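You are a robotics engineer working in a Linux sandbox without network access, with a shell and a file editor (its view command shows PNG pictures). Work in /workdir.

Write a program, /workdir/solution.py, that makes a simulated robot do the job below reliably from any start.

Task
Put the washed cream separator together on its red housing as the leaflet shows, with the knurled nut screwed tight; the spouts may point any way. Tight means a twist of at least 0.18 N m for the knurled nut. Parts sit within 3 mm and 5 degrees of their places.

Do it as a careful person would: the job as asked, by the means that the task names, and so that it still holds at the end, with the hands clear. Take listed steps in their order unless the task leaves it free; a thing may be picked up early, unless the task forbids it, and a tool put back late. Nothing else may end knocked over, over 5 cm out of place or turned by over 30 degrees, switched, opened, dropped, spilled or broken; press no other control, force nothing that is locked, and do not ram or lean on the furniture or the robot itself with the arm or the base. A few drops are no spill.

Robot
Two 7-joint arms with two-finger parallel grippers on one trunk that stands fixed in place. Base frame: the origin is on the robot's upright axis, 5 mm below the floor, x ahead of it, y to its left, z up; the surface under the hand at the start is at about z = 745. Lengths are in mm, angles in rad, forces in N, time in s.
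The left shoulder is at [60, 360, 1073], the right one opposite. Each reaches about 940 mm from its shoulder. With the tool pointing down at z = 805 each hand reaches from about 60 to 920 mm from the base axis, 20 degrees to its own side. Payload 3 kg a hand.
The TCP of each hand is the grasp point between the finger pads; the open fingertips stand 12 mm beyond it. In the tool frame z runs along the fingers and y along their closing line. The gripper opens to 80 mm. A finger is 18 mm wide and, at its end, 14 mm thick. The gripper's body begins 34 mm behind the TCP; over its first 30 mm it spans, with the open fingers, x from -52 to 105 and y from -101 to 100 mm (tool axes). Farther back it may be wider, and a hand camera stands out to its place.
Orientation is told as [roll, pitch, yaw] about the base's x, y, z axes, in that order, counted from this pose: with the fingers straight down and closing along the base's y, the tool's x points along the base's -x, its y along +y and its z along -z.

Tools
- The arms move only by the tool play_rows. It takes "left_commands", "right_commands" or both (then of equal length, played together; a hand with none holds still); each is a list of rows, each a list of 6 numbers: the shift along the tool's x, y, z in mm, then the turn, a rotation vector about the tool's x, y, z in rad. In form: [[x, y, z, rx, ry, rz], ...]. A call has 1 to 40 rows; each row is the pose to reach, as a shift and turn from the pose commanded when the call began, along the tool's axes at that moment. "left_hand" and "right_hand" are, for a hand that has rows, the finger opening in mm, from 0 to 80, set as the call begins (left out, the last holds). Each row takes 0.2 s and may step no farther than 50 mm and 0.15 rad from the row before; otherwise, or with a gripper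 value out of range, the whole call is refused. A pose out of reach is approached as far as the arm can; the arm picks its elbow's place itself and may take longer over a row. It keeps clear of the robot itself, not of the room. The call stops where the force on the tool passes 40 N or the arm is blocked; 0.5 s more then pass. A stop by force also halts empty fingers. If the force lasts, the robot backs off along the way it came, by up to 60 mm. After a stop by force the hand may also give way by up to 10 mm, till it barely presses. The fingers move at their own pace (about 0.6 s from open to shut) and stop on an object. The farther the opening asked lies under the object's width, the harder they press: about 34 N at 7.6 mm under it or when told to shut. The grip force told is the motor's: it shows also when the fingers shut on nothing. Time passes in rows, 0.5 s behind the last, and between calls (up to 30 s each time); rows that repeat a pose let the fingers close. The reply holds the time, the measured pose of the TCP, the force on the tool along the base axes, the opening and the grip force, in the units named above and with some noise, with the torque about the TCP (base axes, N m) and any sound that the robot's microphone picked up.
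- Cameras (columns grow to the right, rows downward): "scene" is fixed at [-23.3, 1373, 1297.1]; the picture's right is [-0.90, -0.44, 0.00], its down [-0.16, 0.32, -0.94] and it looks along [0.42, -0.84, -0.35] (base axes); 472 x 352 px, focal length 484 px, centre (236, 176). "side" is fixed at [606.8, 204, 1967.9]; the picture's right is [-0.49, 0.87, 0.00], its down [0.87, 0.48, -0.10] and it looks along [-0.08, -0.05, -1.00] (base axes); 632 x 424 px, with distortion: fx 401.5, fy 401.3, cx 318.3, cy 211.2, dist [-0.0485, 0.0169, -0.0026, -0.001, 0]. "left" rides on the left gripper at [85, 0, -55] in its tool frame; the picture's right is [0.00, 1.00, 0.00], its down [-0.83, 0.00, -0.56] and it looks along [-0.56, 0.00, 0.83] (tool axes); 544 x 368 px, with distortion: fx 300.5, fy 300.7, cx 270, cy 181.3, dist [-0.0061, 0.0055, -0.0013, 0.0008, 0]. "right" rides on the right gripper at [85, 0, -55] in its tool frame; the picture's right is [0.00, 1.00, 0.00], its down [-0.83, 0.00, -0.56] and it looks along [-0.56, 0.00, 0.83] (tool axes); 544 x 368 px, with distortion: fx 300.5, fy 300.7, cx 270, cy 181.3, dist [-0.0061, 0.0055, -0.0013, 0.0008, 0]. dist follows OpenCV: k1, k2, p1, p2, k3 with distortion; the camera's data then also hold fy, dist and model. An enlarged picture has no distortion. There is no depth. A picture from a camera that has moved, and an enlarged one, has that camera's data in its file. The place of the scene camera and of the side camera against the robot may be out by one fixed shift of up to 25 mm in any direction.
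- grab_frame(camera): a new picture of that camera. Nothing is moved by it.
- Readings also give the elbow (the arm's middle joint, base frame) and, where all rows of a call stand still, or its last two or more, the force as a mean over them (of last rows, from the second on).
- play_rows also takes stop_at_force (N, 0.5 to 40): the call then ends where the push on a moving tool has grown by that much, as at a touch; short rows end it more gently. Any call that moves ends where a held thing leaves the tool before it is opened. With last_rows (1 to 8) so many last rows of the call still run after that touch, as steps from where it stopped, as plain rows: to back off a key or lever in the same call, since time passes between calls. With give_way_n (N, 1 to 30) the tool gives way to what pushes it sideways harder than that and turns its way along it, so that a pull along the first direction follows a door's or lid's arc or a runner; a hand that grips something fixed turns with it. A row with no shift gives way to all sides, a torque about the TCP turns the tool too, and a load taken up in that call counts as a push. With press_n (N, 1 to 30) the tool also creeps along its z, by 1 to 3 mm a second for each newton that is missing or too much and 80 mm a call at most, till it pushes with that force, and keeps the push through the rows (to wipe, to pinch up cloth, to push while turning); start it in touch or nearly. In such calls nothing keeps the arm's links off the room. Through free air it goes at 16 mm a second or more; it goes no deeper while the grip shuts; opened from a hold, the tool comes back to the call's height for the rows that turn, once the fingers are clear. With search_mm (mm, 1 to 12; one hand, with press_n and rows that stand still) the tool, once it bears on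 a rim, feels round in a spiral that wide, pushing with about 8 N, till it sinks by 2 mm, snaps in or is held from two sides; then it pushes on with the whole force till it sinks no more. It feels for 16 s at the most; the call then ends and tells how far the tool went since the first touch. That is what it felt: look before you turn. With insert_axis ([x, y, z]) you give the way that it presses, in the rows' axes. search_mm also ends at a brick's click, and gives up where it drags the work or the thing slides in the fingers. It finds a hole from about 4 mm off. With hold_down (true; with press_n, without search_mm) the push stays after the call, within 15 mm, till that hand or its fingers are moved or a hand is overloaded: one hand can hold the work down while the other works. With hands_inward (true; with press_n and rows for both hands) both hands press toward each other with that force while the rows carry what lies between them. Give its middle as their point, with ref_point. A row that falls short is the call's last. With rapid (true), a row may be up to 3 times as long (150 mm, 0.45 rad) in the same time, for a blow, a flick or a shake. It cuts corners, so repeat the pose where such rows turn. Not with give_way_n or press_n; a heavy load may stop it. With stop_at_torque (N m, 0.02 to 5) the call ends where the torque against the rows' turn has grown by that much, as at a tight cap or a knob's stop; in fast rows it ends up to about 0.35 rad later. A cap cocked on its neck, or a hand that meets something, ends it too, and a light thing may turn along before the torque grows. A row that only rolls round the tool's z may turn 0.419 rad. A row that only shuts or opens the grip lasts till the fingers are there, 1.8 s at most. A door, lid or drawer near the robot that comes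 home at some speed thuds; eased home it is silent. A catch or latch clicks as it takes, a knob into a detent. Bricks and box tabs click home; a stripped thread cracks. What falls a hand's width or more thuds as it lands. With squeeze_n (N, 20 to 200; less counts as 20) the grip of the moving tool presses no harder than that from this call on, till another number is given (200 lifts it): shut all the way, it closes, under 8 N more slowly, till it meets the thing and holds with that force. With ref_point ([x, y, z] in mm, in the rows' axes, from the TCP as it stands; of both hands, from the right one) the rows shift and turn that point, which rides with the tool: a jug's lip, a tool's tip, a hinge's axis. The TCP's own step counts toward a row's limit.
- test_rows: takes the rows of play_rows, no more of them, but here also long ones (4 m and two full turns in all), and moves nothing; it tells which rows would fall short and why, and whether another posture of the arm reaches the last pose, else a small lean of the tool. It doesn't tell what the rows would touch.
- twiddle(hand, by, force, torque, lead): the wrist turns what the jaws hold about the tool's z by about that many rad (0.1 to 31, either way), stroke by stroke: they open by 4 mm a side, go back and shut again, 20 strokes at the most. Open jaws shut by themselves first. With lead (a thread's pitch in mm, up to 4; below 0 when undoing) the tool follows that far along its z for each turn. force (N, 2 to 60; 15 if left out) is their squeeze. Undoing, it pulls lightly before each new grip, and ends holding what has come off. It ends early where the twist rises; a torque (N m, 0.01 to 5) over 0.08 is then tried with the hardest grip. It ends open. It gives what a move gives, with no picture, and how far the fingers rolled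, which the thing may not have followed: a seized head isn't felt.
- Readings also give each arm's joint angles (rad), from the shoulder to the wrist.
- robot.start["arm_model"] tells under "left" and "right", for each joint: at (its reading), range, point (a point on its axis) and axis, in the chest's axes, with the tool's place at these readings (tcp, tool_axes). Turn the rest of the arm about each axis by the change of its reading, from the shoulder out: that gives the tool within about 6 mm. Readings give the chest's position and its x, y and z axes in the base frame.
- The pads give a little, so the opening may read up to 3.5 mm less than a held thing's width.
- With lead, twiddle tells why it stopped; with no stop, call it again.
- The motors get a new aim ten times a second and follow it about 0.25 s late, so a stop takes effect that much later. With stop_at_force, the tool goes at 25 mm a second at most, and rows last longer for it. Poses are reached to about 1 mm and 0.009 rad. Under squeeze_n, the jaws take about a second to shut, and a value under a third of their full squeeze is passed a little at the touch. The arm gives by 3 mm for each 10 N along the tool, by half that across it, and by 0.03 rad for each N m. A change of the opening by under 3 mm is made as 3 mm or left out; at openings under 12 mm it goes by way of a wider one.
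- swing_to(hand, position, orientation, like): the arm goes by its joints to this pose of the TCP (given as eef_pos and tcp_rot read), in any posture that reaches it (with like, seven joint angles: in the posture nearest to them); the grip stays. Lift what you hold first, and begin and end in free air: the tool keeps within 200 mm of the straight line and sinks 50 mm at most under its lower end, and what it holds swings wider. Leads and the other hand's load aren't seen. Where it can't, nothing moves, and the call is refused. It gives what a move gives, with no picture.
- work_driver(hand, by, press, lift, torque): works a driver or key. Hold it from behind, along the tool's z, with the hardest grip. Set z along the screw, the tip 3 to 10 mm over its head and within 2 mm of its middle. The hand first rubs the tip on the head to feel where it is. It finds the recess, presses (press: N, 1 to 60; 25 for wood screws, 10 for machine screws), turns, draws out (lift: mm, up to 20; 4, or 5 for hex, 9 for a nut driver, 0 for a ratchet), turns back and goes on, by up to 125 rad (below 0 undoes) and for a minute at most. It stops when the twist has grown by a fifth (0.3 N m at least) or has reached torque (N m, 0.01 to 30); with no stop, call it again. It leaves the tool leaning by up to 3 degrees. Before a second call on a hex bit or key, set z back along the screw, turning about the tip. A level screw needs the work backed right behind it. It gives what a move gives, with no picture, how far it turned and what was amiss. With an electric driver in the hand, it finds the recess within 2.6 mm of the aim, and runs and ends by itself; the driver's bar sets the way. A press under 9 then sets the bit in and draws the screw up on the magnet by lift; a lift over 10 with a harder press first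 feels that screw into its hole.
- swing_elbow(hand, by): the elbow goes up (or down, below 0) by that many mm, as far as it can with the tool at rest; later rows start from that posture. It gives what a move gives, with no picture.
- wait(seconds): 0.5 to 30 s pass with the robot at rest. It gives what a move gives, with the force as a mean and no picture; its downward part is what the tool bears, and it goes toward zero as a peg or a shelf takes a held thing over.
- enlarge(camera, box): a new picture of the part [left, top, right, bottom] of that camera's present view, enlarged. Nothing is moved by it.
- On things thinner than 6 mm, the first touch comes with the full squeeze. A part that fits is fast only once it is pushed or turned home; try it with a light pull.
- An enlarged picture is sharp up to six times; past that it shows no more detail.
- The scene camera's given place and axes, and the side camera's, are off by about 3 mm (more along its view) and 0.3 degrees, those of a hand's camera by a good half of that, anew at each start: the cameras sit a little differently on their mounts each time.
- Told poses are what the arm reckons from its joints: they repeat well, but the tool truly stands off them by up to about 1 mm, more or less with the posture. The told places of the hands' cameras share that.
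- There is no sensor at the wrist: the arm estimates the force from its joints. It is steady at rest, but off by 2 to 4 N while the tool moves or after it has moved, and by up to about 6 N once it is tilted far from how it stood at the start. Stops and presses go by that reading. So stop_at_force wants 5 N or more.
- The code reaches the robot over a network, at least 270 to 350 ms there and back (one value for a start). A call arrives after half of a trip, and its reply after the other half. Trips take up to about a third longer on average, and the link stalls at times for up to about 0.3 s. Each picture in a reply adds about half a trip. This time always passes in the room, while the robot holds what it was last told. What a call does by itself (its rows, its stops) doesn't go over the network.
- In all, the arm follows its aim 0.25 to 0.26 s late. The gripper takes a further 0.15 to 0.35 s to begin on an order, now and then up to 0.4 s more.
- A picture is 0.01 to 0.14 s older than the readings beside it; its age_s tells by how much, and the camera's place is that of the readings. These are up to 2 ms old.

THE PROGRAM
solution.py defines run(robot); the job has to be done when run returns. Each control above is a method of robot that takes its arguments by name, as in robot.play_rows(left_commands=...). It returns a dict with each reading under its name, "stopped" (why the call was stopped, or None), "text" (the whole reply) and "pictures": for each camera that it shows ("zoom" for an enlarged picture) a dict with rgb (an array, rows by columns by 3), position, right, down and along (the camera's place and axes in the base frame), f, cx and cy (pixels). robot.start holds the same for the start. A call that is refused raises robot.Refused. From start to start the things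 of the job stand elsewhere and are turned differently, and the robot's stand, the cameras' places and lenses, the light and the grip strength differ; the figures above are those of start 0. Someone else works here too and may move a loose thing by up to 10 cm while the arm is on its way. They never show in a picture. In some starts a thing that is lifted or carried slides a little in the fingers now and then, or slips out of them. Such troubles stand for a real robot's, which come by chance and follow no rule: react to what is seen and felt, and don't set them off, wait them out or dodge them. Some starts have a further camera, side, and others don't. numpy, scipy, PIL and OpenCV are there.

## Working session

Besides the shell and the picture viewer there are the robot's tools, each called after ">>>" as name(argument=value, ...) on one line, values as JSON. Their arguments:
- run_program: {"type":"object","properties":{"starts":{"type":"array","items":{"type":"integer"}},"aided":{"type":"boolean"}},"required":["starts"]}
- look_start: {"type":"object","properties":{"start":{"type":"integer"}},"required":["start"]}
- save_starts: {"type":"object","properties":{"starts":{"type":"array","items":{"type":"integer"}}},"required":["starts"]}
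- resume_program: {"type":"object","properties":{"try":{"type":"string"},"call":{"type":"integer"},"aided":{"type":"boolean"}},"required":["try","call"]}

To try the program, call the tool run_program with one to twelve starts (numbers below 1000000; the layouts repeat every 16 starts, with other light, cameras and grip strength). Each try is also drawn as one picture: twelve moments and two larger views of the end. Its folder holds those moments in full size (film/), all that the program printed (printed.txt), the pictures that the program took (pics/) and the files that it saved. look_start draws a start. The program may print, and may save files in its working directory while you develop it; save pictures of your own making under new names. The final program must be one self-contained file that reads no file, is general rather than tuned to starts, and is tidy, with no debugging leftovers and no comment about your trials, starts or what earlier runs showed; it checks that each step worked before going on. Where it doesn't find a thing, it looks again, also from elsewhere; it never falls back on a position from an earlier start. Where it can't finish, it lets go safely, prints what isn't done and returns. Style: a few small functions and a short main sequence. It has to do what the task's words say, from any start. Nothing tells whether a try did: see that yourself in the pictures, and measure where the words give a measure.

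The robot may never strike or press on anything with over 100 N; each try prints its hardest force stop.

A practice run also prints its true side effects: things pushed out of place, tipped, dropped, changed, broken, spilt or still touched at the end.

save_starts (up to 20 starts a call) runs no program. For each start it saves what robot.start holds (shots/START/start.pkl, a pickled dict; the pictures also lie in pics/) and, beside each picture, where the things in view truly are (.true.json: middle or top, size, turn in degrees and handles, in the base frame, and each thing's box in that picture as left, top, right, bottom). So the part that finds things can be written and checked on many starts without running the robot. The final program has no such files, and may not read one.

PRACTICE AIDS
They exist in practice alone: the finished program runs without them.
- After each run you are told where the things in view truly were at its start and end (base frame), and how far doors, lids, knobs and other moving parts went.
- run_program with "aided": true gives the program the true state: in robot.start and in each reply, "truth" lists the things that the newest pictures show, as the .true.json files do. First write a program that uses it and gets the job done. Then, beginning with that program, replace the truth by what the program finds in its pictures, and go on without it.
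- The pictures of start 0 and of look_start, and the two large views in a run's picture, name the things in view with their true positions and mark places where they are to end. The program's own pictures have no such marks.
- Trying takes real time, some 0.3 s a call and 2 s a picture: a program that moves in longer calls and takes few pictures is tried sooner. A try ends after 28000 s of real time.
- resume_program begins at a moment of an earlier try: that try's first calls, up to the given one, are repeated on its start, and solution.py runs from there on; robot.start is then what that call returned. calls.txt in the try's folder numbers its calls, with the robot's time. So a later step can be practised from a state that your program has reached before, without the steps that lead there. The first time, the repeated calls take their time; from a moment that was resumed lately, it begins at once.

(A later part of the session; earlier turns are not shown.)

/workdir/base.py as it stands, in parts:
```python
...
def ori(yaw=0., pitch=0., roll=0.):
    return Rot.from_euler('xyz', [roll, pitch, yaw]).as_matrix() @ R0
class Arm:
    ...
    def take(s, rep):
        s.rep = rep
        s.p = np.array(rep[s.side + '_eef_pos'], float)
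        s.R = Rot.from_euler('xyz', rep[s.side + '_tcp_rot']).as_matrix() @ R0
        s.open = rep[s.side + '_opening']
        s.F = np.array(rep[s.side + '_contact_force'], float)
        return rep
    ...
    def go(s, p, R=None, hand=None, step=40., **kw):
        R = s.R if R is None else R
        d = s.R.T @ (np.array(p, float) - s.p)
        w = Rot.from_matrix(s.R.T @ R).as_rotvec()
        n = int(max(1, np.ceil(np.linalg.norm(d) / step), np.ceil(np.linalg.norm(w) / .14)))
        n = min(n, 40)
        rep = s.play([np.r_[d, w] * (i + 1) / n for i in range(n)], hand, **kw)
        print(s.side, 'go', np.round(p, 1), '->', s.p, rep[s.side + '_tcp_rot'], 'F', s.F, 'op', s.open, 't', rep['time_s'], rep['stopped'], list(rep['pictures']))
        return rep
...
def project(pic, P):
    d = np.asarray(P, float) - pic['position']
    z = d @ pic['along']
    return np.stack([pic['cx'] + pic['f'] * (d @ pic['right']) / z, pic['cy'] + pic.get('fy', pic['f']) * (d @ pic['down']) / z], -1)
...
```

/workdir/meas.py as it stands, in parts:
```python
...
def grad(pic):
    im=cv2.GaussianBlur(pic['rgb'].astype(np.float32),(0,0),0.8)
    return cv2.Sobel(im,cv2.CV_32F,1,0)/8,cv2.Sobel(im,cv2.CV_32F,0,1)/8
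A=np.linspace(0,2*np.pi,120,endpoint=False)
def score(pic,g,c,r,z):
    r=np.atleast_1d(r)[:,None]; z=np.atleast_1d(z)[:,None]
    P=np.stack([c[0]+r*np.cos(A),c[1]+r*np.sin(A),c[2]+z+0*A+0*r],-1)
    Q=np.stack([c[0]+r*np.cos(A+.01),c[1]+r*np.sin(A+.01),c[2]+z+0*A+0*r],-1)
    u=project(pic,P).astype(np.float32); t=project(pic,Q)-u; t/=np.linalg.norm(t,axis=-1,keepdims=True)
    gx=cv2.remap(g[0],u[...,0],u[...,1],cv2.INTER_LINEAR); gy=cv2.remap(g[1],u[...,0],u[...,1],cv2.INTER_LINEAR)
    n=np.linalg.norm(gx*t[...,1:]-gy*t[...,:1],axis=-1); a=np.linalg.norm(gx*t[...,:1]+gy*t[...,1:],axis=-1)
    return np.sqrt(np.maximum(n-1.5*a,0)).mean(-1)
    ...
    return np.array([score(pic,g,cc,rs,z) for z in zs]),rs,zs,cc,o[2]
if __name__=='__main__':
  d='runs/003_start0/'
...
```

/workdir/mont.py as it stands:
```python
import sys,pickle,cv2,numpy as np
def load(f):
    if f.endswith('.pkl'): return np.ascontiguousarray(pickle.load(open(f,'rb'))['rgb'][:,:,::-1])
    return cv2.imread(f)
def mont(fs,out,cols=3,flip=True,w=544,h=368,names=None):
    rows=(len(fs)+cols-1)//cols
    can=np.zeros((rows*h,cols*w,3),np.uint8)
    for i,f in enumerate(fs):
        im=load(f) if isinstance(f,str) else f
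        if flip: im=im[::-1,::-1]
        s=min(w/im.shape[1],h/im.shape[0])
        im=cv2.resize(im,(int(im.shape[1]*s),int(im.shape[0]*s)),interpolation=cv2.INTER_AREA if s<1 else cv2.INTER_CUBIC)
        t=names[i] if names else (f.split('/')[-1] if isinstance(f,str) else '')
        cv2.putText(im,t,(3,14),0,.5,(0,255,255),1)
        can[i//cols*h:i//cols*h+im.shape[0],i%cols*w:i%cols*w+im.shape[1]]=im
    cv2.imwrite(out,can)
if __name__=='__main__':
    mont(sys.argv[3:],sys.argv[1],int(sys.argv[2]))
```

>>> run_program(starts=[0])

```text
start 0: the program ran to its end; ended at 161 s after 92 calls; force stops 0; side effects: none; picture: runs/005_start0/film.png
truly, at the start (base frame, mm): bowl base middle [355.0, 213.0, 788.0], turned -92.0 degrees; rubber ring middle [713.0, 275.0, 759.0], turned -90.0 degrees; cone disc middle [417.0, 93.0, 754.0], turned 5.0 degrees; cone disc middle [545.0, -368.0, 754.0], turned 120.0 degrees; cone disc middle [365.0, -117.0, 754.0], turned -76.0 degrees; cone disc middle [359.0, -216.0, 754.0], turned -20.0 degrees; necked disc middle [374.0, -8.0, 761.0], turned 154.0 degrees; bowl hood middle [348.0, 665.0, 776.0], turned 97.0 degrees; skim milk spout middle [646.0, -44.0, 763.0], turned -87.0 degrees; cream spout middle [540.0, -139.0, 767.0], turned 94.0 degrees; float chamber middle [441.0, 362.0, 766.0], turned -64.0 degrees; float middle [455.0, 516.0, 759.0], turned 28.0 degrees; milk tank middle [715.0, 556.0, 804.0], turned 108.0 degrees; knurled nut middle [544.0, 51.0, 751.0], turned -90.0 degrees; leaflet middle [856.0, -161.0, 877.0], turned -96.0 degrees; ring rest middle [713.0, 275.0, 751.0], turned 0.0 degrees
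truly, at the end (base frame, mm): bowl base middle [355.0, 213.0, 788.0], turned -92.0 degrees; rubber ring middle [713.0, 275.0, 759.0], turned -90.0 degrees; cone disc middle [417.0, 93.0, 754.0], turned 5.0 degrees; cone disc middle [545.0, -368.0, 754.0], turned 120.0 degrees; cone disc middle [365.0, -117.0, 754.0], turned -76.0 degrees; cone disc middle [359.0, -216.0, 754.0], turned -20.0 degrees; necked disc middle [374.0, -8.0, 761.0], turned 154.0 degrees; bowl hood middle [348.0, 665.0, 776.0], turned 97.0 degrees; skim milk spout middle [646.0, -44.0, 763.0], turned -87.0 degrees; cream spout middle [540.0, -139.0, 767.0], turned 94.0 degrees; float chamber middle [441.0, 362.0, 766.0], turned -64.0 degrees; float middle [455.0, 516.0, 759.0], turned 28.0 degrees; milk tank middle [715.0, 556.0, 804.0], turned 108.0 degrees; knurled nut middle [544.0, 51.0, 751.0], turned -90.0 degrees; ring rest middle [713.0, 275.0, 751.0], turned 0.0 degrees
 [ 0.  0. -2.] | [-0.2  0.3  0. ] [ 0.  0. -2.] | [-0.2  0.3  0. ] [ 0.  0. -2.] [ 0.8  0.1 -1.8]
[ 561.  190. 1000.] [ 0.4 -0.4 -0.1] [ 0.  0. -2.] | [ 0.5 -0.3  0. ] [ 0.  0. -2.] | [ 0.5 -0.3  0. ] [ 0.  0. -2.] [ 0.3  0.1 -1.8]
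[561. 190. 990.] [-0.3 -0.9  0.1] [ 0.  0. -2.] | [-0.3 -0.7 -0.2] [ 0.  0. -2.] | [-0.3 -0.7 -0.2] [ 0.  0. -2.] [ 0.2  0.6 -1. ]
[561. 190. 980.] [-0.2  0.1 -0.6] [ 0.  0. -2.] | [-0.1 -0.1 -0.3] [ 0.  0. -2.] | [-0.1  0.  -0.3] [ 0.  0. -2.] [ 1.6  0.8 -0.3]
[561. 190. 960.] [0.1 0.1 0.3] [ 0.  0. -2.] | [0.  0.2 0.4] [ 0.  0. -2.] | [0.  0.2 0.4] [ 0.  0. -2.] [-0.3 -0.6 -1. ]
[561. 190. 940.] [-0.1 -0.1  0.1] [ 0.  0. -2.] | [0.  0.  0.1] [ 0.  0. -2.] | [0.  0.  0.1] [ 0.  0. -2.] [-0.7 -0.1 -1.3]
[ 561.  190. 1000.] [ 0.   0.2 -0.1] [ 0.  0. -2.] | [ 0.   0.1 -0.1] [ 0.  0. -2.] | [ 0.   0.2 -0.1] [ 0.  0. -2.] [-0.5 -0.7 -0.1]
[ 400.  400. 1000.] [-0.6  0.   0. ] [-2. -2. -2.] | [ 0.1 -0.2  0.3] [ 0.  0. -2.] | [ 0.1 -0.2  0.4] [ 0.  0. -2.] [ 0.2 -1.2 -0.4]
[ 560.  190. 1000.] [-0.2  0.8  0.6] [ 0.  0. -2.] | [-0.3  0.8  0.4] [ 0.  0. -2.] | [-0.3  0.8  0.4] [ 0.  0. -2.] [-0.5 -1.9  0.3]
[ 700.  100. 1000.] [-0.3  0.2 -0.7] [ 0.  2. -2.] | [-0.6  0.8 -0.6] [ 0.  0. -2.] | [-0.6  0.8 -0.7] [ 0.  0. -2.] [-0.7  0.1 -1.5]
[ 560.  190. 1000.] [ 0.2 -1.3  0.2] [ 0.  0. -2.] | [ 0.4 -1.2  0.5] [ 0.  0. -2.] | [ 0.4 -1.2  0.5] [ 0.  0. -2.] [-0.4 -0.9 -0.5]
left go [ 504.4  190.  1011.7] -> [ 504.1  190.3 1011.3] [0.0, -0.002, -0.002] F [ 0.  -0.9 -1. ] op 80.1 t 107.3 None []
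left go [ 539.8  138.1 1011.7] -> [ 539.6  139.  1011.6] [0.002, 0.002, 1.202] F [-1.6 -0.7 -2.5] op 80.1 t 112.7 None []
left go [ 539.8  241.9 1011.7] -> [ 539.6  242.1 1011.6] [0.005, 0.002, -1.2] F [ 0.7 -1.  -0.3] op 80.1 t 119.4 None []
left go [ 601.   227.6 1011.7] -> [ 601.2  228.  1012.4] [0.002, -0.002, -2.402] F [-0.3 -0.3  0.1] op 80.1 t 124.4 None []
left go [ 583.9  190.  1019.8] -> [ 583.5  188.7 1019.7] [0.003, 0.499, 0.0] F [ 1.1  1.7 -1.3] op 80.1 t 130.8 None []
left go [ 407.7  190.  1005.2] -> [ 408.   188.7 1005.9] [-0.004, -0.4, 0.002] F [-0.5 -0.8 -0.5] op 80.1 t 135.8 None []
left go [ 500  100 1050] -> [ 500.4  101.  1048.8] [-0.004, 0.003, -1.567] F [-0.3 -0.7  0.7] op 29.9 t 141.8 None []
right go [ 440.6 -114.  1150.8] -> [ 440.8 -114.5 1150.8] [-0.003, -0.749, 1.302] F [ 2.4 -2.8 -0.4] op 80.1 t 144.9 None []
left go [ 500  100 1050] -> [ 499.7  100.6 1050.6] [0.0, -0.002, 0.005] F [ 0.4 -1.1 -1.1] op 29.9 t 150.9 None []
```

```bash
cd /workdir && d=runs/005_start0; head -11 $d/printed.txt; python3 mont.py pics/m1.png 3 $d/fing_{a,b,c,d}.pkl $d/own{80,30,3}.pkl $d/housing_{0,5}.pkl
```

```text
[ 450. -300. 1050.] [-0.4  0.   0.1] [ 2. -4.  2.] | [0.3 0.5 0.3] [0. 0. 2.] | [0.3 0.5 0.3] [0. 0. 2.] [ 1.2 -0.1  0.6]
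[ 560.  190. 1000.] [ 0.1 -0.2  0. ] [ 2.  4. -2.] | [ 0.1 -0.2  0.1] [ 0.  0. -2.] | [ 0.1 -0.2  0.1] [ 0.  0. -2.] [ 0.  -1.4 -1.9]
[ 560.5  190.  1000. ] [-0.4 -0.2  0.1] [ 0.  0. -2.] | [-0.4 -0.2  0.1] [ 0.  0. -2.] | [-0.4 -0.2  0.1] [ 0.  0. -2.] [ 0.1 -1.4 -1.7]
[ 561.  190. 1000.] [-0.1  0.5 -0.2] [ 0.  0. -2.] | [-0.1  0.4 -0.1] [ 0.  0. -2.] | [-0.1  0.4 -0.1] [ 0.  0. -2.] [ 0.6 -1.2 -1.6]
[ 561.5  190.  1000. ] [-0.2 -0.6 -0.1] [ 0.  0. -2.] | [-0.1 -0.3  0.1] [ 0.  0. -2.] | [-0.1 -0.3  0.1] [ 0.  0. -2.] [ 0.8 -0.6 -2. ]
[ 561.   190.5 1000. ] [ 0.4 -0.8  0.1] [ 0.  0. -2.] | [ 0.4 -0.8  0.1] [ 0.  0. -2.] | [ 0.4 -0.8  0.1] [ 0.  0. -2.] [ 0.8 -0.6 -1.7]
[ 561.  191. 1000.] [-0.2 -0.1  0.1] [ 0.  0. -2.] | [-0.2 -0.2  0. ] [ 0.  0. -2.] | [-0.2 -0.2  0. ] [ 0.  0. -2.] [ 0.6  0.1 -1.6]
[ 561.   191.5 1000. ] [-0.2 -0.7  0. ] [ 0.  0. -2.] | [-0.2 -0.7  0. ] [ 0.  0. -2.] | [-0.2 -0.7  0. ] [ 0.  0. -2.] [ 0.8  0.  -1.8]
[ 561.  191. 1000.] [-0.2 -0.2  0. ] [ 0.  0. -2.] | [-0.2 -0.2  0. ] [ 0.  0. -2.] | [-0.2 -0.2  0. ] [ 0.  0. -2.] [ 0.6  0.  -2. ]
[ 561.   190.5 1000. ] [-0.2  0.3  0. ] [ 0.  0. -2.] | [-0.2  0.3  0. ] [ 0.  0. -2.] | [-0.2  0.3  0. ] [ 0.  0. -2.] [ 0.8  0.1 -1.8]
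[ 561.  190. 1000.] [ 0.4 -0.4 -0.1] [ 0.  0. -2.] | [ 0.5 -0.3  0. ] [ 0.  0. -2.] | [ 0.5 -0.3  0. ] [ 0.  0. -2.] [ 0.3  0.1 -1.8]
```

View /workdir/pics/m1.png

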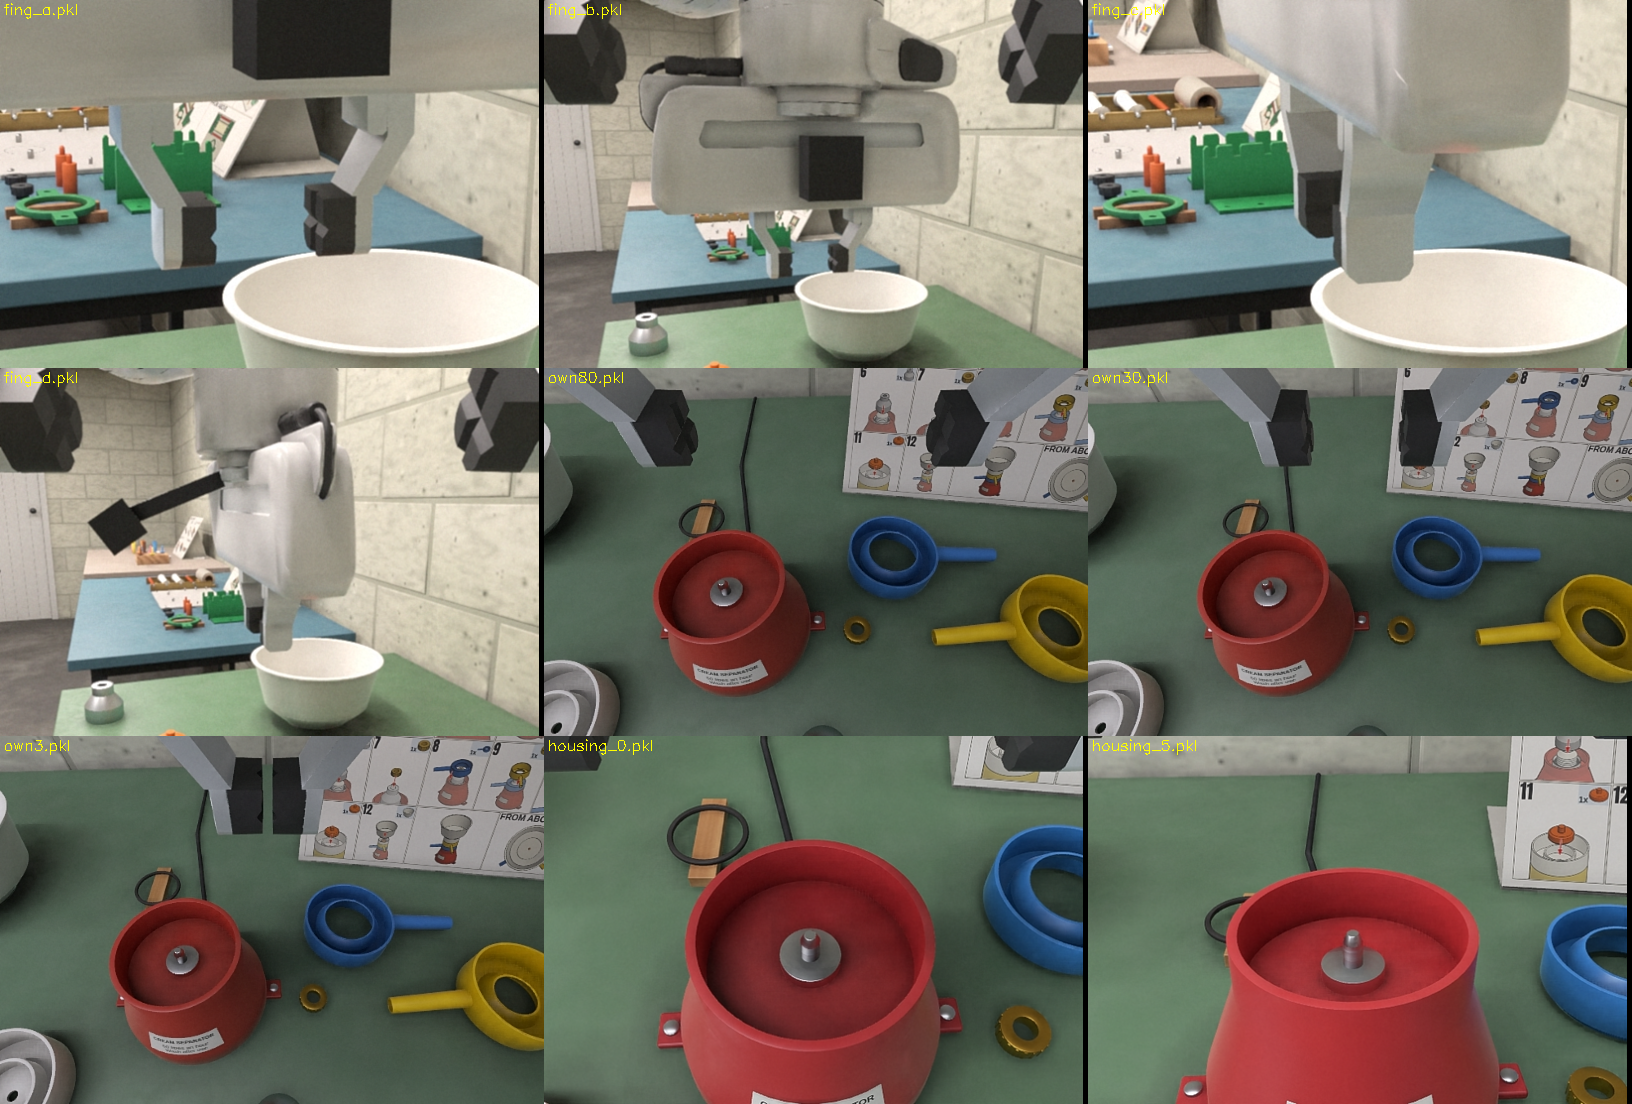

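```bash
cd /workdir && cat > meas2.py <<'E'
from meas import *
from scipy.optimize import least_squares
np.set_printoptions(precision=2,suppress=True,linewidth=200)
def corrected(pic,k):
    C=np.array([pic['right'],pic['down'],pic['along']]).T
    C2=C@Rot.from_rotvec(k[3:]/1000).as_matrix()
    return dict(pic,position=pic['position']+C@k[:3],right=C2[:,0],down=C2[:,1],along=C2[:,2])
def ring(c,r,z,a): return np.stack([c[0]+r*np.cos(a),c[1]+r*np.sin(a),c[2]+z+0*a],-1)
def edges(pic,c,r,z,W):
    u=project(pic,ring(c,r,z,A)); t=project(pic,ring(c,r,z,A+.01))-u; t/=np.linalg.norm(t,axis=1,keepdims=True); n=t[:,::-1]*[1,-1]
    s=np.arange(-W,W+.01,.1); q=(u[:,None]+n[:,None]*s[:,None]).astype(np.float32)
    g=grad(pic); m=np.linalg.norm(cv2.remap(g[0],q[...,0],q[...,1],cv2.INTER_CUBIC)*n[:,None,:1]+cv2.remap(g[1],q[...,0],q[...,1],cv2.INTER_CUBIC)*n[:,None,1:],axis=-1)
    i=m.argmax(1); ok=(i>0)&(i<len(s)-1)&(m.max(1)>3)
    return A[ok],q[np.arange(len(A)),i][ok],n[ok]
if __name__=='__main__':
  pics=[pickle.load(open(f'runs/005_start0/housing_{i}.pkl','rb')) for i in range(6)]
  gs=[grad(p) for p in pics]
  best=max((sum(score(p,g,[x,y,z],np.array([58,55]),0).sum() for p,g in zip(pics[:1]+pics[4:5],gs[:1]+gs[4:5])),x,y,z) for x in range(548,566) for y in range(184,198) for z in range(865,895,1))
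  print(best)
  x=np.r_[best[1:],np.zeros(6),58,55].astype(float)
  for W in (5,3,2,2):
    E=[[edges(corrected(p,x[3:9]),x[:3],r,0,W) for r in x[9:]] for p in pics]
    def res(x): return np.concatenate([((project(corrected(p,x[3:9]),ring(x[:3],r,0,a))-q)*n).sum(1) for p,e in zip(pics,E) for r,(a,q,n) in zip(x[9:],e)]+[x[3:6]*.5,x[6:9]*.3])
    x=least_squares(res,x,loss='soft_l1').x; print(x,np.std(res(x)))
  rs=np.arange(1,100,.1); zs=np.arange(-150,20,.2)
  Ms=[np.array([score(corrected(p,x[3:9]),g,x[:3],rs,z) for z in zs]) for p,g in zip(pics,gs)]
  M=np.mean(Ms,0)
  pk=sorted(np.argwhere((M==maximum_filter(M,(15,15)))),key=lambda p:-M[tuple(p)])[:22]
  print([(round(float(rs[j]),1),round(float(zs[i]),1),round(float(M[i,j]),1)) for i,j in pk])
  for p,e in zip(pics,E):
    print(least_squares(lambda c:np.concatenate([((project(corrected(p,x[3:9]),ring(c,r,0,a))-q)*n).sum(1) for r,(a,q,n) in zip(x[9:],e)]),x[:3],loss='soft_l1',f_scale=.3).x)
E
python3 meas2.py
```

```text
(np.float64(11.786888549505079), 554, 191, 865)
[553.77 190.41 864.64  -0.51  -2.47  -0.26 -10.96  -0.43   0.57  58.33  55.03] 2.4175926478988554
[553.68 190.28 864.57  -0.42  -1.8   -0.1   -8.57  -1.64   0.21  58.43  54.75] 1.4940839837128341
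[553.63 190.3  864.57  -0.04  -1.14   0.5   -6.09  -3.3   -1.24  58.37  54.5 ] 1.002163381323362
[553.56 190.34 864.6    0.18  -0.59   0.2   -4.22  -4.14  -1.98  58.51  54.43] 1.003194033290271
[(16.0, -26.2, 3.7), (59.8, -3.6, 3.4), (55.0, -3.8, 3.3), (54.3, -0.8, 3.1), (2.9, -7.2, 2.8), (16.3, -33.0, 2.1), (2.8, -3.6, 2.1), (4.9, -9.2, 2.0), (5.0, -12.2, 2.0), (4.4, -28.2, 1.9), (5.4, -25.2, 1.9), (4.3, -23.6, 1.8), (2.9, -15.8, 1.8), (47.7, -25.2, 1.7), (50.8, -30.0, 1.7), (3.9, -41.0, 1.6), (80.0, -90.4, 1.6), (48.8, -22.0, 1.6), (49.6, 5.8, 1.6), (4.9, -19.0, 1.6), (78.8, -85.2, 1.6), (53.1, -24.8, 1.6)]
[553.66 190.26 864.94]
[553.91 190.53 864.85]
[553.38 190.39 864.31]
[553.81 189.64 864.76]
[553.59 190.39 864.56]
[553.53 190.29 864.44]
```

```bash
cd /workdir && sed -i 's/\[58,55\]/[60,55]/; s/range(865,895,1)/range(855,868,1)/; s/np.zeros(6),58,55/np.zeros(6),60,55/' meas2.py && python3 meas2.py
```

```text
(np.float64(18.177669086911244), 553, 191, 860)
[552.39 189.92 860.06   0.12  -0.43  -1.52   0.75  -6.05   4.73  60.22  55.4 ] 2.1543649553739983
[551.85 189.12 859.83  -1.75  -1.07  -1.02   0.19  -2.3    0.    60.19  55.25] 0.6934298110670569
[551.8  189.05 859.87  -2.14  -1.31  -0.66  -0.68  -1.08   0.18  60.1   55.18] 0.30272584606498176
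[551.8  189.05 859.88  -2.14  -1.32  -0.69  -0.73  -1.11   0.28  60.11  55.18] 0.308208980648724
[(16.0, -22.2, 6.1), (55.2, -0.0, 5.0), (60.1, -0.0, 4.6), (3.0, -4.4, 4.1), (5.0, -8.4, 3.3), (56.4, 3.8, 3.2), (54.0, 6.0, 2.7), (58.8, -4.4, 2.6), (4.3, -23.4, 2.5), (61.3, -7.0, 2.4), (16.4, -29.0, 2.3), (57.3, -7.8, 2.2), (2.9, -11.8, 2.0), (50.2, 5.6, 1.9), (6.1, -41.6, 1.9), (5.2, -43.2, 1.9), (80.8, -87.4, 1.8), (55.1, -30.0, 1.8), (1.0, -8.2, 1.7), (49.7, 11.2, 1.7), (78.5, -78.6, 1.7), (53.2, -20.6, 1.7)]
[551.8  188.92 859.75]
[551.69 189.09 859.82]
[551.85 189.23 859.93]
[551.66 189.   859.68]
[551.88 188.98 860.05]
[551.81 189.09 859.99]
```

```bash
cd /workdir && cat base.py > solution.py; cat >> solution.py <<'E'
def run(robot):
    out=[]
    R = Arm(robot, 'right'); L = Arm(robot,'left')
    def snap(A,box=None):
        rep=robot.enlarge(camera=A.side,box=box) if box else robot.grab_frame(camera=A.side)
        out.append(dict(list(rep['pictures'].values())[0],side=A.side,opening=A.open,box=box,truth=rep.get('truth')))
    for A,s in ((L,1),(R,-1)):
        A.go([520,330*s,1170],ori(0,.45)); A.take(robot.wait(seconds=.5)); snap(A)
        snap(A,[60,250,200,368]); snap(A,[340,250,480,368])
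    for A,s in ((L,1),(R,-1)):
        A.go([520,100*s,1170],ori(0,.45),hand=20); A.take(robot.wait(seconds=1)); snap(A)
        snap(A,[180,250,360,368])
        A.go([520,330*s,1170],ori(0,.45))
    pickle.dump(out,open('views.pkl','wb'))
E
sed -i "s/        print(s.side, 'go'/        0 and print(s.side, 'go'/" solution.py
```

```text
(no output)
```

>>> run_program(starts=[0,1,2,3,8,14,15], aided=true)

```text
start 0: the program ran to its end; ended at 27 s after 20 calls; force stops 0; side effects: none; picture: runs/006_start0/film.png
truly, at the start (base frame, mm): bowl base middle [355.0, 213.0, 788.0], turned -92.0 degrees; rubber ring middle [713.0, 275.0, 759.0], turned -90.0 degrees; cone disc middle [417.0, 93.0, 754.0], turned 5.0 degrees; cone disc middle [545.0, -368.0, 754.0], turned 120.0 degrees; cone disc middle [365.0, -117.0, 754.0], turned -76.0 degrees; cone disc middle [359.0, -216.0, 754.0], turned -20.0 degrees; necked disc middle [374.0, -8.0, 761.0], turned 154.0 degrees; bowl hood middle [348.0, 665.0, 776.0], turned 97.0 degrees; skim milk spout middle [646.0, -44.0, 763.0], turned -87.0 degrees; cream spout middle [540.0, -139.0, 767.0], turned 94.0 degrees; float chamber middle [441.0, 362.0, 766.0], turned -64.0 degrees; float middle [455.0, 516.0, 759.0], turned 28.0 degrees; milk tank middle [715.0, 556.0, 804.0], turned 108.0 degrees; knurled nut middle [544.0, 51.0, 751.0], turned -90.0 degrees; leaflet middle [856.0, -161.0, 877.0], turned -96.0 degrees; ring rest middle [713.0, 275.0, 751.0], turned 0.0 degrees
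truly, at the end (base frame, mm): bowl base middle [355.0, 213.0, 788.0], turned -92.0 degrees; rubber ring middle [713.0, 275.0, 759.0], turned -90.0 degrees; cone disc middle [417.0, 93.0, 754.0], turned 5.0 degrees; cone disc middle [545.0, -368.0, 754.0], turned 120.0 degrees; cone disc middle [365.0, -117.0, 754.0], turned -76.0 degrees; cone disc middle [359.0, -216.0, 754.0], turned -20.0 degrees; necked disc middle [374.0, -8.0, 761.0], turned 154.0 degrees; bowl hood middle [348.0, 665.0, 776.0], turned 97.0 degrees; skim milk spout middle [646.0, -44.0, 763.0], turned -87.0 degrees; cream spout middle [540.0, -139.0, 767.0], turned 94.0 degrees; float chamber middle [441.0, 362.0, 766.0], turned -64.0 degrees; float middle [455.0, 516.0, 759.0], turned 28.0 degrees; milk tank middle [715.0, 556.0, 804.0], turned 108.0 degrees; knurled nut middle [544.0, 51.0, 751.0], turned -90.0 degrees

start 1: the program ran to its end; ended at 26 s after 20 calls; force stops 0; side effects: none; picture: runs/006_start1/film.png
truly, at the start (base frame, mm): bowl base middle [305.0, 0.0, 786.0], turned -92.0 degrees; rubber ring middle [689.0, 98.0, 757.0], turned -109.0 degrees; cone disc middle [400.0, -112.0, 753.0], turned 55.0 degrees; cone disc middle [288.0, -156.0, 753.0], turned -45.0 degrees; cone disc middle [335.0, -322.0, 753.0], turned -84.0 degrees; cone disc middle [342.0, -448.0, 753.0], turned -12.0 degrees; necked disc middle [574.0, -74.0, 760.0], turned 95.0 degrees; bowl hood middle [292.0, 378.0, 775.0], turned 102.0 degrees; skim milk spout middle [539.0, -226.0, 762.0], turned -92.0 degrees; cream spout middle [512.0, -446.0, 766.0], turned 149.0 degrees; float chamber middle [292.0, 175.0, 765.0], turned 29.0 degrees; float middle [301.0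, 478.0, 758.0], turned -28.0 degrees; milk tank middle [501.0, 400.0, 802.0], turned -95.0 degrees; knurled nut middle [363.0, -221.0, 749.0], turned -106.0 degrees; leaflet middle [769.0, -288.0, 876.0], turned -94.0 degrees; ring rest middle [689.0, 98.0, 749.0], turned -19.0 degrees
truly, at the end (base frame, mm): bowl base middle [305.0, 0.0, 786.0], turned -92.0 degrees; rubber ring middle [689.0, 98.0, 757.0], turned -109.0 degrees; cone disc middle [400.0, -112.0, 753.0], turned 55.0 degrees; cone disc middle [288.0, -156.0, 753.0], turned -45.0 degrees; cone disc middle [335.0, -322.0, 753.0], turned -84.0 degrees; cone disc middle [342.0, -448.0, 753.0], turned -12.0 degrees; necked disc middle [574.0, -74.0, 760.0], turned 95.0 degrees; bowl hood middle [292.0, 378.0, 775.0], turned 102.0 degrees; skim milk spout middle [539.0, -226.0, 762.0], turned -92.0 degrees; cream spout middle [512.0, -446.0, 766.0], turned 149.0 degrees; float chamber middle [292.0, 175.0, 765.0], turned 29.0 degrees; float middle [301.0, 478.0, 758.0], turned -28.0 degrees; milk tank middle [501.0, 400.0, 802.0], turned -95.0 degrees; knurled nut middle [363.0, -221.0, 749.0], turned -106.0 degrees; leaflet middle [769.0, -288.0, 876.0], turned -94.0 degrees

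start 2: the program ran to its end; ended at 24 s after 20 calls; force stops 0; side effects: none; picture: runs/006_start2/film.png
truly, at the start (base frame, mm): bowl base middle [503.0, 69.0, 785.0], turned -79.0 degrees; rubber ring middle [869.0, 189.0, 756.0], turned -71.0 degrees; cone disc middle [541.0, -50.0, 752.0], turned 166.0 degrees; cone disc middle [588.0, -463.0, 752.0], turned -43.0 degrees; cone disc middle [502.0, -234.0, 752.0], turned 172.0 degrees; cone disc middle [555.0, -322.0, 752.0], turned -77.0 degrees; necked disc middle [620.0, -160.0, 759.0], turned -143.0 degrees; bowl hood middle [476.0, 429.0, 774.0], turned -35.0 degrees; skim milk spout middle [795.0, -111.0, 761.0], turned -63.0 degrees; cream spout middle [735.0, -373.0, 765.0], turned -102.0 degrees; float chamber middle [596.0, 266.0, 764.0], turned -111.0 degrees; float middle [433.0, 189.0, 757.0], turned -23.0 degrees; milk tank middle [809.0, 481.0, 801.0], turned -82.0 degrees; knurled nut middle [656.0, -33.0, 748.0], turned 35.0 degrees; ring rest middle [869.0, 189.0, 748.0], turned 19.0 degrees
truly, at the end (base frame, mm): bowl base middle [503.0, 69.0, 785.0], turned -79.0 degrees; rubber ring middle [869.0, 189.0, 756.0], turned -71.0 degrees; cone disc middle [541.0, -50.0, 752.0], turned 166.0 degrees; cone disc middle [588.0, -463.0, 752.0], turned -43.0 degrees; cone disc middle [502.0, -234.0, 752.0], turned 172.0 degrees; cone disc middle [555.0, -322.0, 752.0], turned -77.0 degrees; necked disc middle [620.0, -160.0, 759.0], turned -143.0 degrees; bowl hood middle [476.0, 429.0, 774.0], turned -35.0 degrees; skim milk spout middle [795.0, -111.0, 761.0], turned -63.0 degrees; cream spout middle [735.0, -373.0, 765.0], turned -102.0 degrees; float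 chamber middle [596.0, 266.0, 764.0], turned -111.0 degrees; float middle [433.0, 189.0, 757.0], turned -23.0 degrees; milk tank middle [809.0, 481.0, 801.0], turned -82.0 degrees; knurled nut middle [656.0, -33.0, 748.0], turned 35.0 degrees

start 3: the program ran to its end; ended at 26 s after 20 calls; force stops 0; side effects: none; picture: runs/006_start3/film.png
truly, at the start (base frame, mm): bowl base middle [567.0, -136.0, 774.0], turned 31.0 degrees; rubber ring middle [828.0, -7.0, 746.0], turned -67.0 degrees; cone disc middle [582.0, -300.0, 741.0], turned -2.0 degrees; cone disc middle [477.0, -238.0, 741.0], turned 27.0 degrees; cone disc middle [495.0, -459.0, 741.0], turned -164.0 degrees; cone disc middle [484.0, -623.0, 741.0], turned -79.0 degrees; necked disc middle [682.0, -293.0, 748.0], turned -164.0 degrees; bowl hood middle [605.0, 297.0, 763.0], turned -81.0 degrees; skim milk spout middle [788.0, -402.0, 750.0], turned -96.0 degrees; cream spout middle [668.0, -458.0, 754.0], turned 86.0 degrees; float chamber middle [565.0, 29.0, 753.0], turned -176.0 degrees; float middle [633.0, 174.0, 746.0], turned -76.0 degrees; milk tank middle [869.0, 254.0, 790.0], turned -64.0 degrees; knurled nut middle [564.0, -554.0, 737.0], turned 160.0 degrees
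truly, at the end (base frame, mm): bowl base middle [567.0, -136.0, 774.0], turned 31.0 degrees; rubber ring middle [828.0, -7.0, 746.0], turned -67.0 degrees; cone disc middle [582.0, -300.0, 741.0], turned -2.0 degrees; cone disc middle [477.0, -238.0, 741.0], turned 27.0 degrees; cone disc middle [495.0, -459.0, 741.0], turned -164.0 degrees; cone disc middle [484.0, -623.0, 741.0], turned -79.0 degrees; necked disc middle [682.0, -293.0, 748.0], turned -164.0 degrees; bowl hood middle [605.0, 297.0, 763.0], turned -81.0 degrees; skim milk spout middle [788.0, -402.0, 750.0], turned -96.0 degrees; cream spout middle [668.0, -458.0, 754.0], turned 86.0 degrees; float chamber middle [565.0, 29.0, 753.0], turned -176.0 degrees; float middle [633.0, 174.0, 746.0], turned -76.0 degrees; milk tank middle [869.0, 254.0, 790.0], turned -64.0 degrees; knurled nut middle [564.0, -554.0, 737.0], turned 160.0 degrees

start 8: the program ran to its end; ended at 23 s after 20 calls; force stops 0; side effects: none; picture: runs/006_start8/film.png
truly, at the start (base frame, mm): bowl base middle [579.0, 104.0, 792.0], turned 9.0 degrees; rubber ring middle [828.0, 237.0, 763.0], turned -103.0 degrees; cone disc middle [537.0, -24.0, 758.0], turned 154.0 degrees; cone disc middle [507.0, -128.0, 758.0], turned -34.0 degrees; cone disc middle [560.0, -232.0, 758.0], turned -75.0 degrees; cone disc middle [568.0, -364.0, 758.0], turned 51.0 degrees; necked disc middle [626.0, 13.0, 765.0], turned -108.0 degrees; bowl hood middle [504.0, 553.0, 780.0], turned -6.0 degrees; skim milk spout middle [825.0, -39.0, 767.0], turned 15.0 degrees; cream spout middle [762.0, -259.0, 771.0], turned 78.0 degrees; float chamber middle [566.0, 295.0, 770.0], turned -97.0 degrees; float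 middle [519.0, 439.0, 763.0], turned -31.0 degrees; milk tank middle [806.0, 511.0, 808.0], turned 14.0 degrees; knurled nut middle [635.0, -135.0, 755.0], turned -87.0 degrees
truly, at the end (base frame, mm): bowl base middle [579.0, 104.0, 792.0], turned 9.0 degrees; rubber ring middle [828.0, 237.0, 763.0], turned -103.0 degrees; cone disc middle [537.0, -24.0, 758.0], turned 154.0 degrees; cone disc middle [507.0, -128.0, 758.0], turned -34.0 degrees; cone disc middle [560.0, -232.0, 758.0], turned -75.0 degrees; cone disc middle [568.0, -364.0, 758.0], turned 51.0 degrees; necked disc middle [626.0, 13.0, 765.0], turned -108.0 degrees; bowl hood middle [504.0, 553.0, 780.0], turned -6.0 degrees; skim milk spout middle [825.0, -39.0, 767.0], turned 15.0 degrees; cream spout middle [762.0, -259.0, 771.0], turned 78.0 degrees; float chamber middle [566.0, 295.0, 770.0], turned -97.0 degrees; float middle [519.0, 439.0, 763.0], turned -31.0 degrees; milk tank middle [806.0, 511.0, 808.0], turned 14.0 degrees; knurled nut middle [635.0, -135.0, 755.0], turned -87.0 degrees

start 14: the program ran to its end; ended at 25 s after 20 calls; force stops 0; side effects: none; picture: runs/006_start14/film.png
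truly, at the start (base frame, mm): bowl base middle [380.0, -204.0, 788.0], turned 90.0 degrees; rubber ring middle [721.0, -52.0, 759.0], turned -72.0 degrees; cone disc middle [493.0, -334.0, 755.0], turned -26.0 degrees; cone disc middle [478.0, -712.0, 755.0], turned 66.0 degrees; cone disc middle [388.0, -528.0, 755.0], turned 94.0 degrees; cone disc middle [437.0, -615.0, 755.0], turned 138.0 degrees; necked disc middle [632.0, -111.0, 762.0], turned 5.0 degrees; bowl hood middle [344.0, 172.0, 777.0], turned -40.0 degrees; skim milk spout middle [642.0, -389.0, 764.0], turned -83.0 degrees; cream spout middle [550.0, -507.0, 768.0], turned 97.0 degrees; float chamber middle [360.0, -38.0, 767.0], turned -81.0 degrees; float middle [292.0, 353.0, 760.0], turned 73.0 degrees; milk tank middle [610.0, 220.0, 804.0], turned -16.0 degrees; knurled nut middle [720.0, -196.0, 751.0], turned 178.0 degrees; ring rest middle [721.0, -52.0, 751.0], turned 18.0 degrees
truly, at the end (base frame, mm): bowl base middle [380.0, -204.0, 788.0], turned 90.0 degrees; rubber ring middle [721.0, -52.0, 759.0], turned -72.0 degrees; cone disc middle [493.0, -334.0, 755.0], turned -26.0 degrees; cone disc middle [478.0, -712.0, 755.0], turned 66.0 degrees; cone disc middle [388.0, -528.0, 755.0], turned 94.0 degrees; cone disc middle [437.0, -615.0, 755.0], turned 138.0 degrees; necked disc middle [632.0, -111.0, 762.0], turned 5.0 degrees; bowl hood middle [344.0, 172.0, 777.0], turned -40.0 degrees; skim milk spout middle [642.0, -389.0, 764.0], turned -83.0 degrees; cream spout middle [550.0, -507.0, 768.0], turned 97.0 degrees; float chamber middle [360.0, -38.0, 767.0], turned -81.0 degrees; float middle [292.0, 353.0, 760.0], turned 73.0 degrees; milk tank middle [610.0, 220.0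, 804.0], turned -16.0 degrees; knurled nut middle [720.0, -196.0, 751.0], turned 178.0 degrees

start 15: the program ran to its end; ended at 24 s after 20 calls; force stops 0; side effects: none; picture: runs/006_start15/film.png
truly, at the start (base frame, mm): bowl base middle [570.0, 71.0, 774.0], turned 137.0 degrees; rubber ring middle [875.0, 243.0, 745.0], turned -94.0 degrees; cone disc middle [607.0, -68.0, 740.0], turned 139.0 degrees; cone disc middle [588.0, -183.0, 740.0], turned -74.0 degrees; cone disc middle [670.0, -310.0, 740.0], turned -72.0 degrees; cone disc middle [644.0, -443.0, 740.0], turned -167.0 degrees; necked disc middle [687.0, -156.0, 747.0], turned -123.0 degrees; bowl hood middle [541.0, 356.0, 762.0], turned 123.0 degrees; skim milk spout middle [875.0, -192.0, 749.0], turned -84.0 degrees; cream spout middle [782.0, -310.0, 753.0], turned 96.0 degrees; float chamber middle [707.0, 176.0, 752.0], turned 128.0 degrees; float middle [534.0, 470.0, 745.0], turned 8.0 degrees; milk tank middle [775.0, 455.0, 790.0], turned -128.0 degrees; knurled nut middle [781.0, -176.0, 737.0], turned -84.0 degrees
truly, at the end (base frame, mm): bowl base middle [570.0, 71.0, 774.0], turned 137.0 degrees; rubber ring middle [875.0, 243.0, 745.0], turned -94.0 degrees; cone disc middle [607.0, -68.0, 740.0], turned 139.0 degrees; cone disc middle [588.0, -183.0, 740.0], turned -74.0 degrees; cone disc middle [670.0, -310.0, 740.0], turned -72.0 degrees; cone disc middle [644.0, -443.0, 740.0], turned -167.0 degrees; necked disc middle [687.0, -156.0, 747.0], turned -123.0 degrees; bowl hood middle [541.0, 356.0, 762.0], turned 123.0 degrees; skim milk spout middle [875.0, -192.0, 749.0], turned -84.0 degrees; cream spout middle [782.0, -310.0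, 753.0], turned 96.0 degrees; float chamber middle [707.0, 176.0, 752.0], turned 128.0 degrees; float middle [534.0, 470.0, 745.0], turned 8.0 degrees; milk tank middle [775.0, 455.0, 790.0], turned -128.0 degrees; knurled nut middle [781.0, -176.0, 737.0], turned -84.0 degrees
```

```bash
cd /workdir; python3 -c "
from mont import *
V={s:pickle.load(open(f'runs/006_start{s}/views.pkl','rb')) for s in (0,1,2,3,8,14,15)}
g=lambda s,i:np.ascontiguousarray(V[s][i]['rgb'][:,:,::-1])
b=lambda im:(255*(im/255)**.6).astype(np.uint8)
mont([b(g(0,1)),b(g(0,2)),b(g(0,7)),b(g(1,4)),b(g(1,5)),b(g(1,9)),g(1,3),g(1,8),g(1,0),g(15,3),g(15,8),g(15,0)],'pics/m1.png',3,flip=False)
"
```

```text
(no output)
```

View /workdir/pics/m1.png

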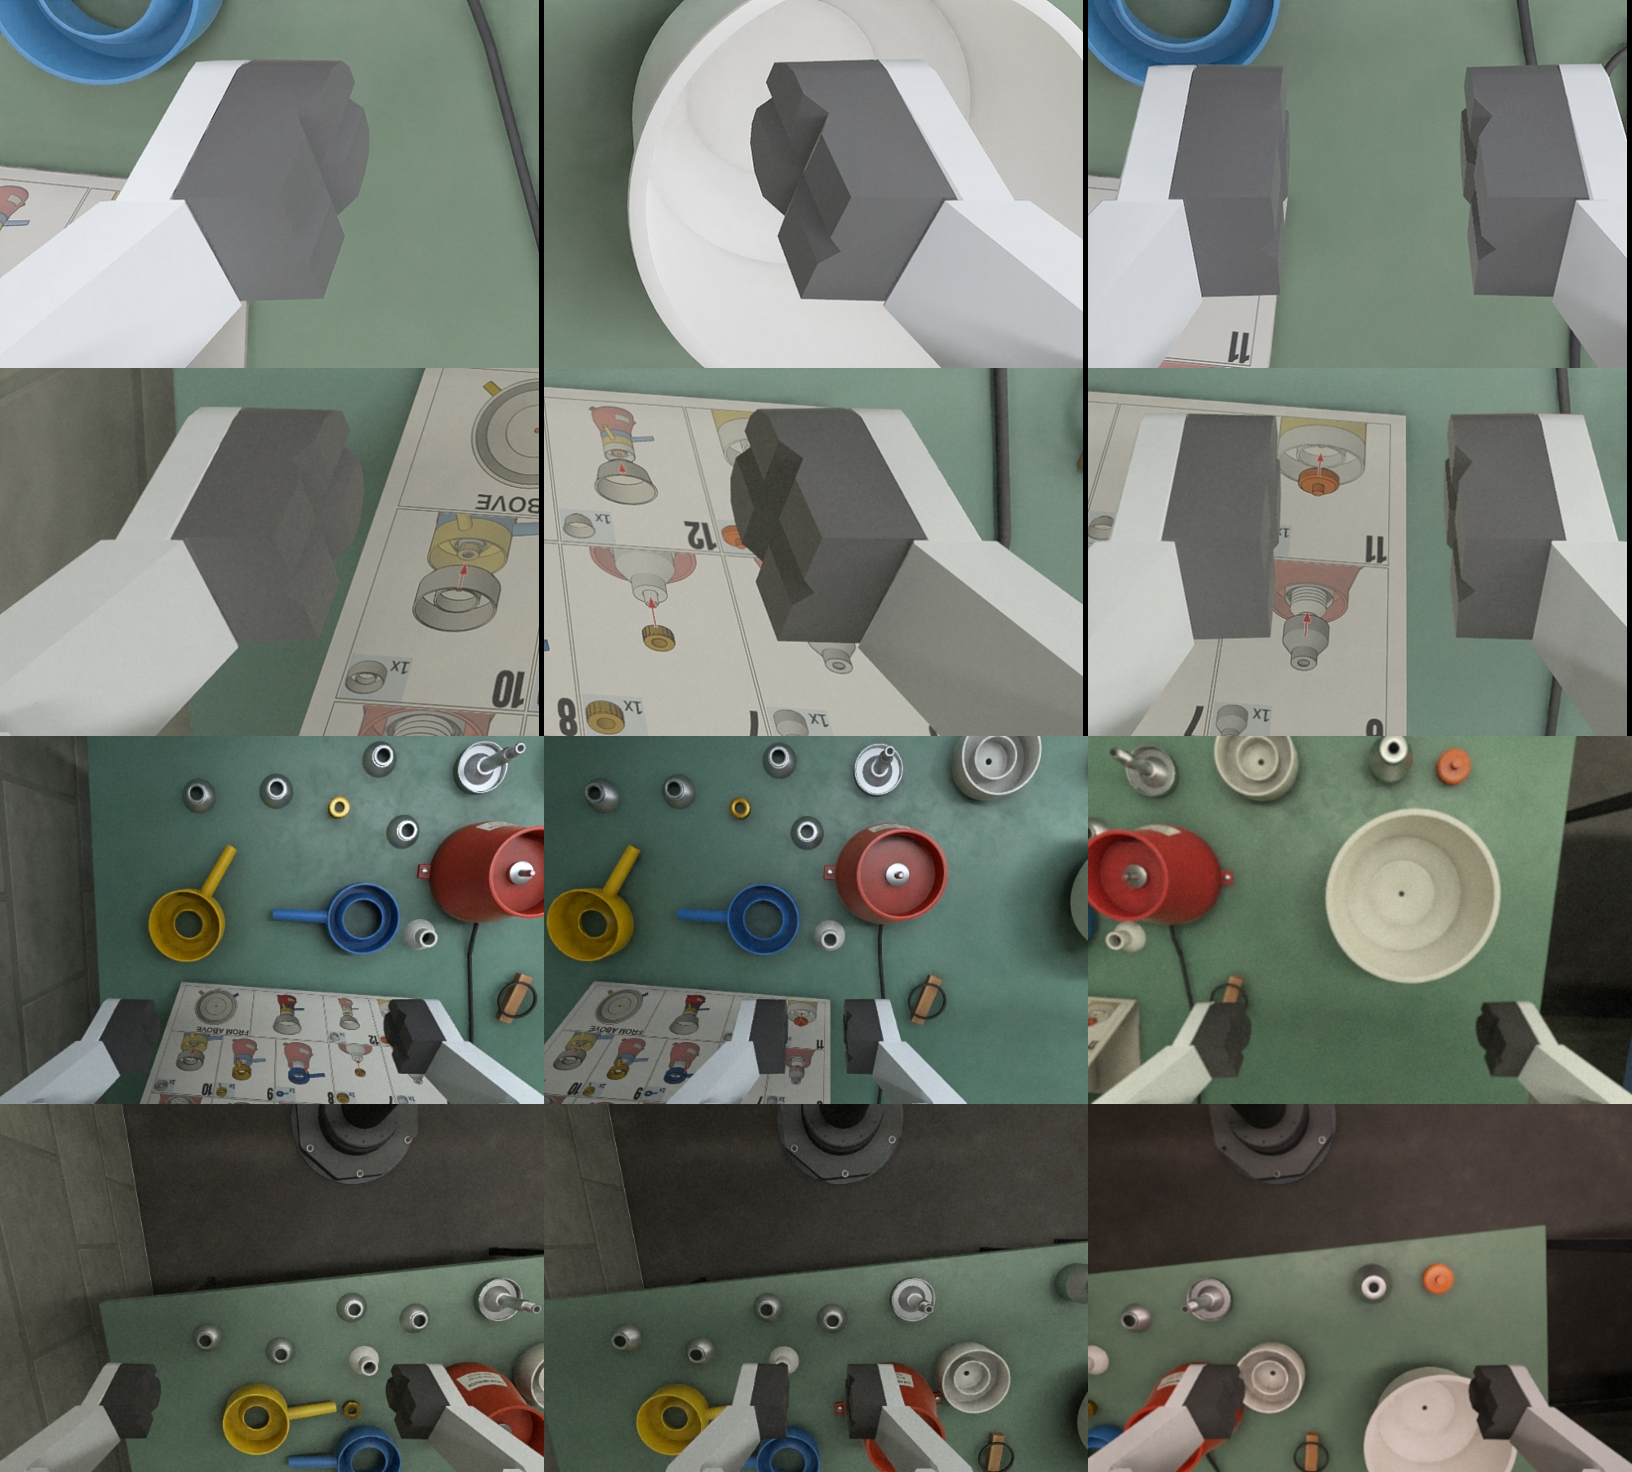

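```bash
cd /workdir && cat > meas3.py <<'E'
from meas2 import *
V=pickle.load(open('runs/006_start0/views.pkl','rb'))
k=np.array([-2.14,-1.32,-0.69,-0.73,-1.11,0.28])
a=np.array([-85,0,125])/np.hypot(85,125); M=np.column_stack([[0,1,0],np.cross(a,[0,1,0]),a])
def back(p,uv,ax,val):
    C=np.column_stack([p['right'],p['down'],p['along']]); R=C@M.T; tcp=p['position']-R@[84.5,.5,-54.9]
    q=corrected(p,k); d=q['along']+q['right']*(uv[0]-p['cx'])/p['f']+q['down']*(uv[1]-p['cy'])/p['f']
    e=R.T@(q['position']-tcp); d=R.T@d
    P=e+d*(val-e[ax])/d[ax]; P[1]=abs(P[1])-p['opening']/2
    return P
def edge(p,u,v,horiz=True):
    g=cv2.GaussianBlur(p['rgb'].astype(np.float32).mean(2),(0,0),1)
    l=g[v,u-8:u+9] if horiz else g[v-8:v+9,u]
    d=np.abs(np.gradient(l)); d=np.maximum(d-d.max()/2,0); o=(d*np.arange(-8,9)).sum()/d.sum()
    return (u+o,v) if horiz else (u,v+o)
for i,S1,S3,T in [(1,[(230,90),(183,180)],[(196,220),(231,285)],[(290,60),(285,298),(180,200)]),(2,[(351,90),(404,180)],[(392,220),(350,285)],[(280,61),(300,299),(409,200)]),(6,[(99,90),(83,180)],[(99,220),(111,285)],[(150,66),(150,294),(88,198)]),(6,[(477,90),(494,180)],[(481,220),(468,285)],[(420,66),(420,295),(492,199)])]:
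    p=V[i if i<6 else 7]
    print(p['opening'],'S1',*[back(p,edge(p,*u),0,8.75) for u in S1],'S3',*[back(p,edge(p,*u),2,-6.5) for u in S3])
    print('   tip',back(p,edge(p,*T[0],False),0,8.75),'rear',back(p,edge(p,*T[1],False),0,-8.75),'front',back(p,edge(p,*T[2],False),0,8.75))
E
python3 meas3.py
```

```text
80.1 S1 [8.75 9.53 5.04] [ 8.75  9.54 -4.74] S3 [ 5.3   8.56 -6.5 ] [-5.92  8.53 -6.5 ]
   tip [8.75 4.75 8.71] rear [-8.75  3.97 -6.66] front [ 8.75  8.73 -6.78]
80.1 S1 [8.75 9.87 5.1 ] [ 8.75  9.83 -4.66] S3 [ 5.45  8.93 -6.5 ] [-5.7   8.97 -6.5 ]
   tip [8.75 3.69 8.64] rear [-8.75  4.38 -6.56] front [ 8.75  9.05 -6.75]
20.1 S1 [8.75 9.35 5.56] [ 8.75  9.34 -4.64] S3 [ 5.22  8.05 -6.5 ] [-6.46  8.05 -6.5 ]
   tip [8.75 4.69 8.84] rear [-8.75  4.3  -6.62] front [ 8.75  8.64 -6.72]
20.1 S1 [8.75 9.72 5.56] [ 8.75  9.69 -4.63] S3 [ 5.24  8.52 -6.5 ] [-6.43  8.5  -6.5 ]
   tip [8.75 3.83 8.61] rear [-8.75  3.38 -6.57] front [ 8.75  8.37 -6.8 ]
```

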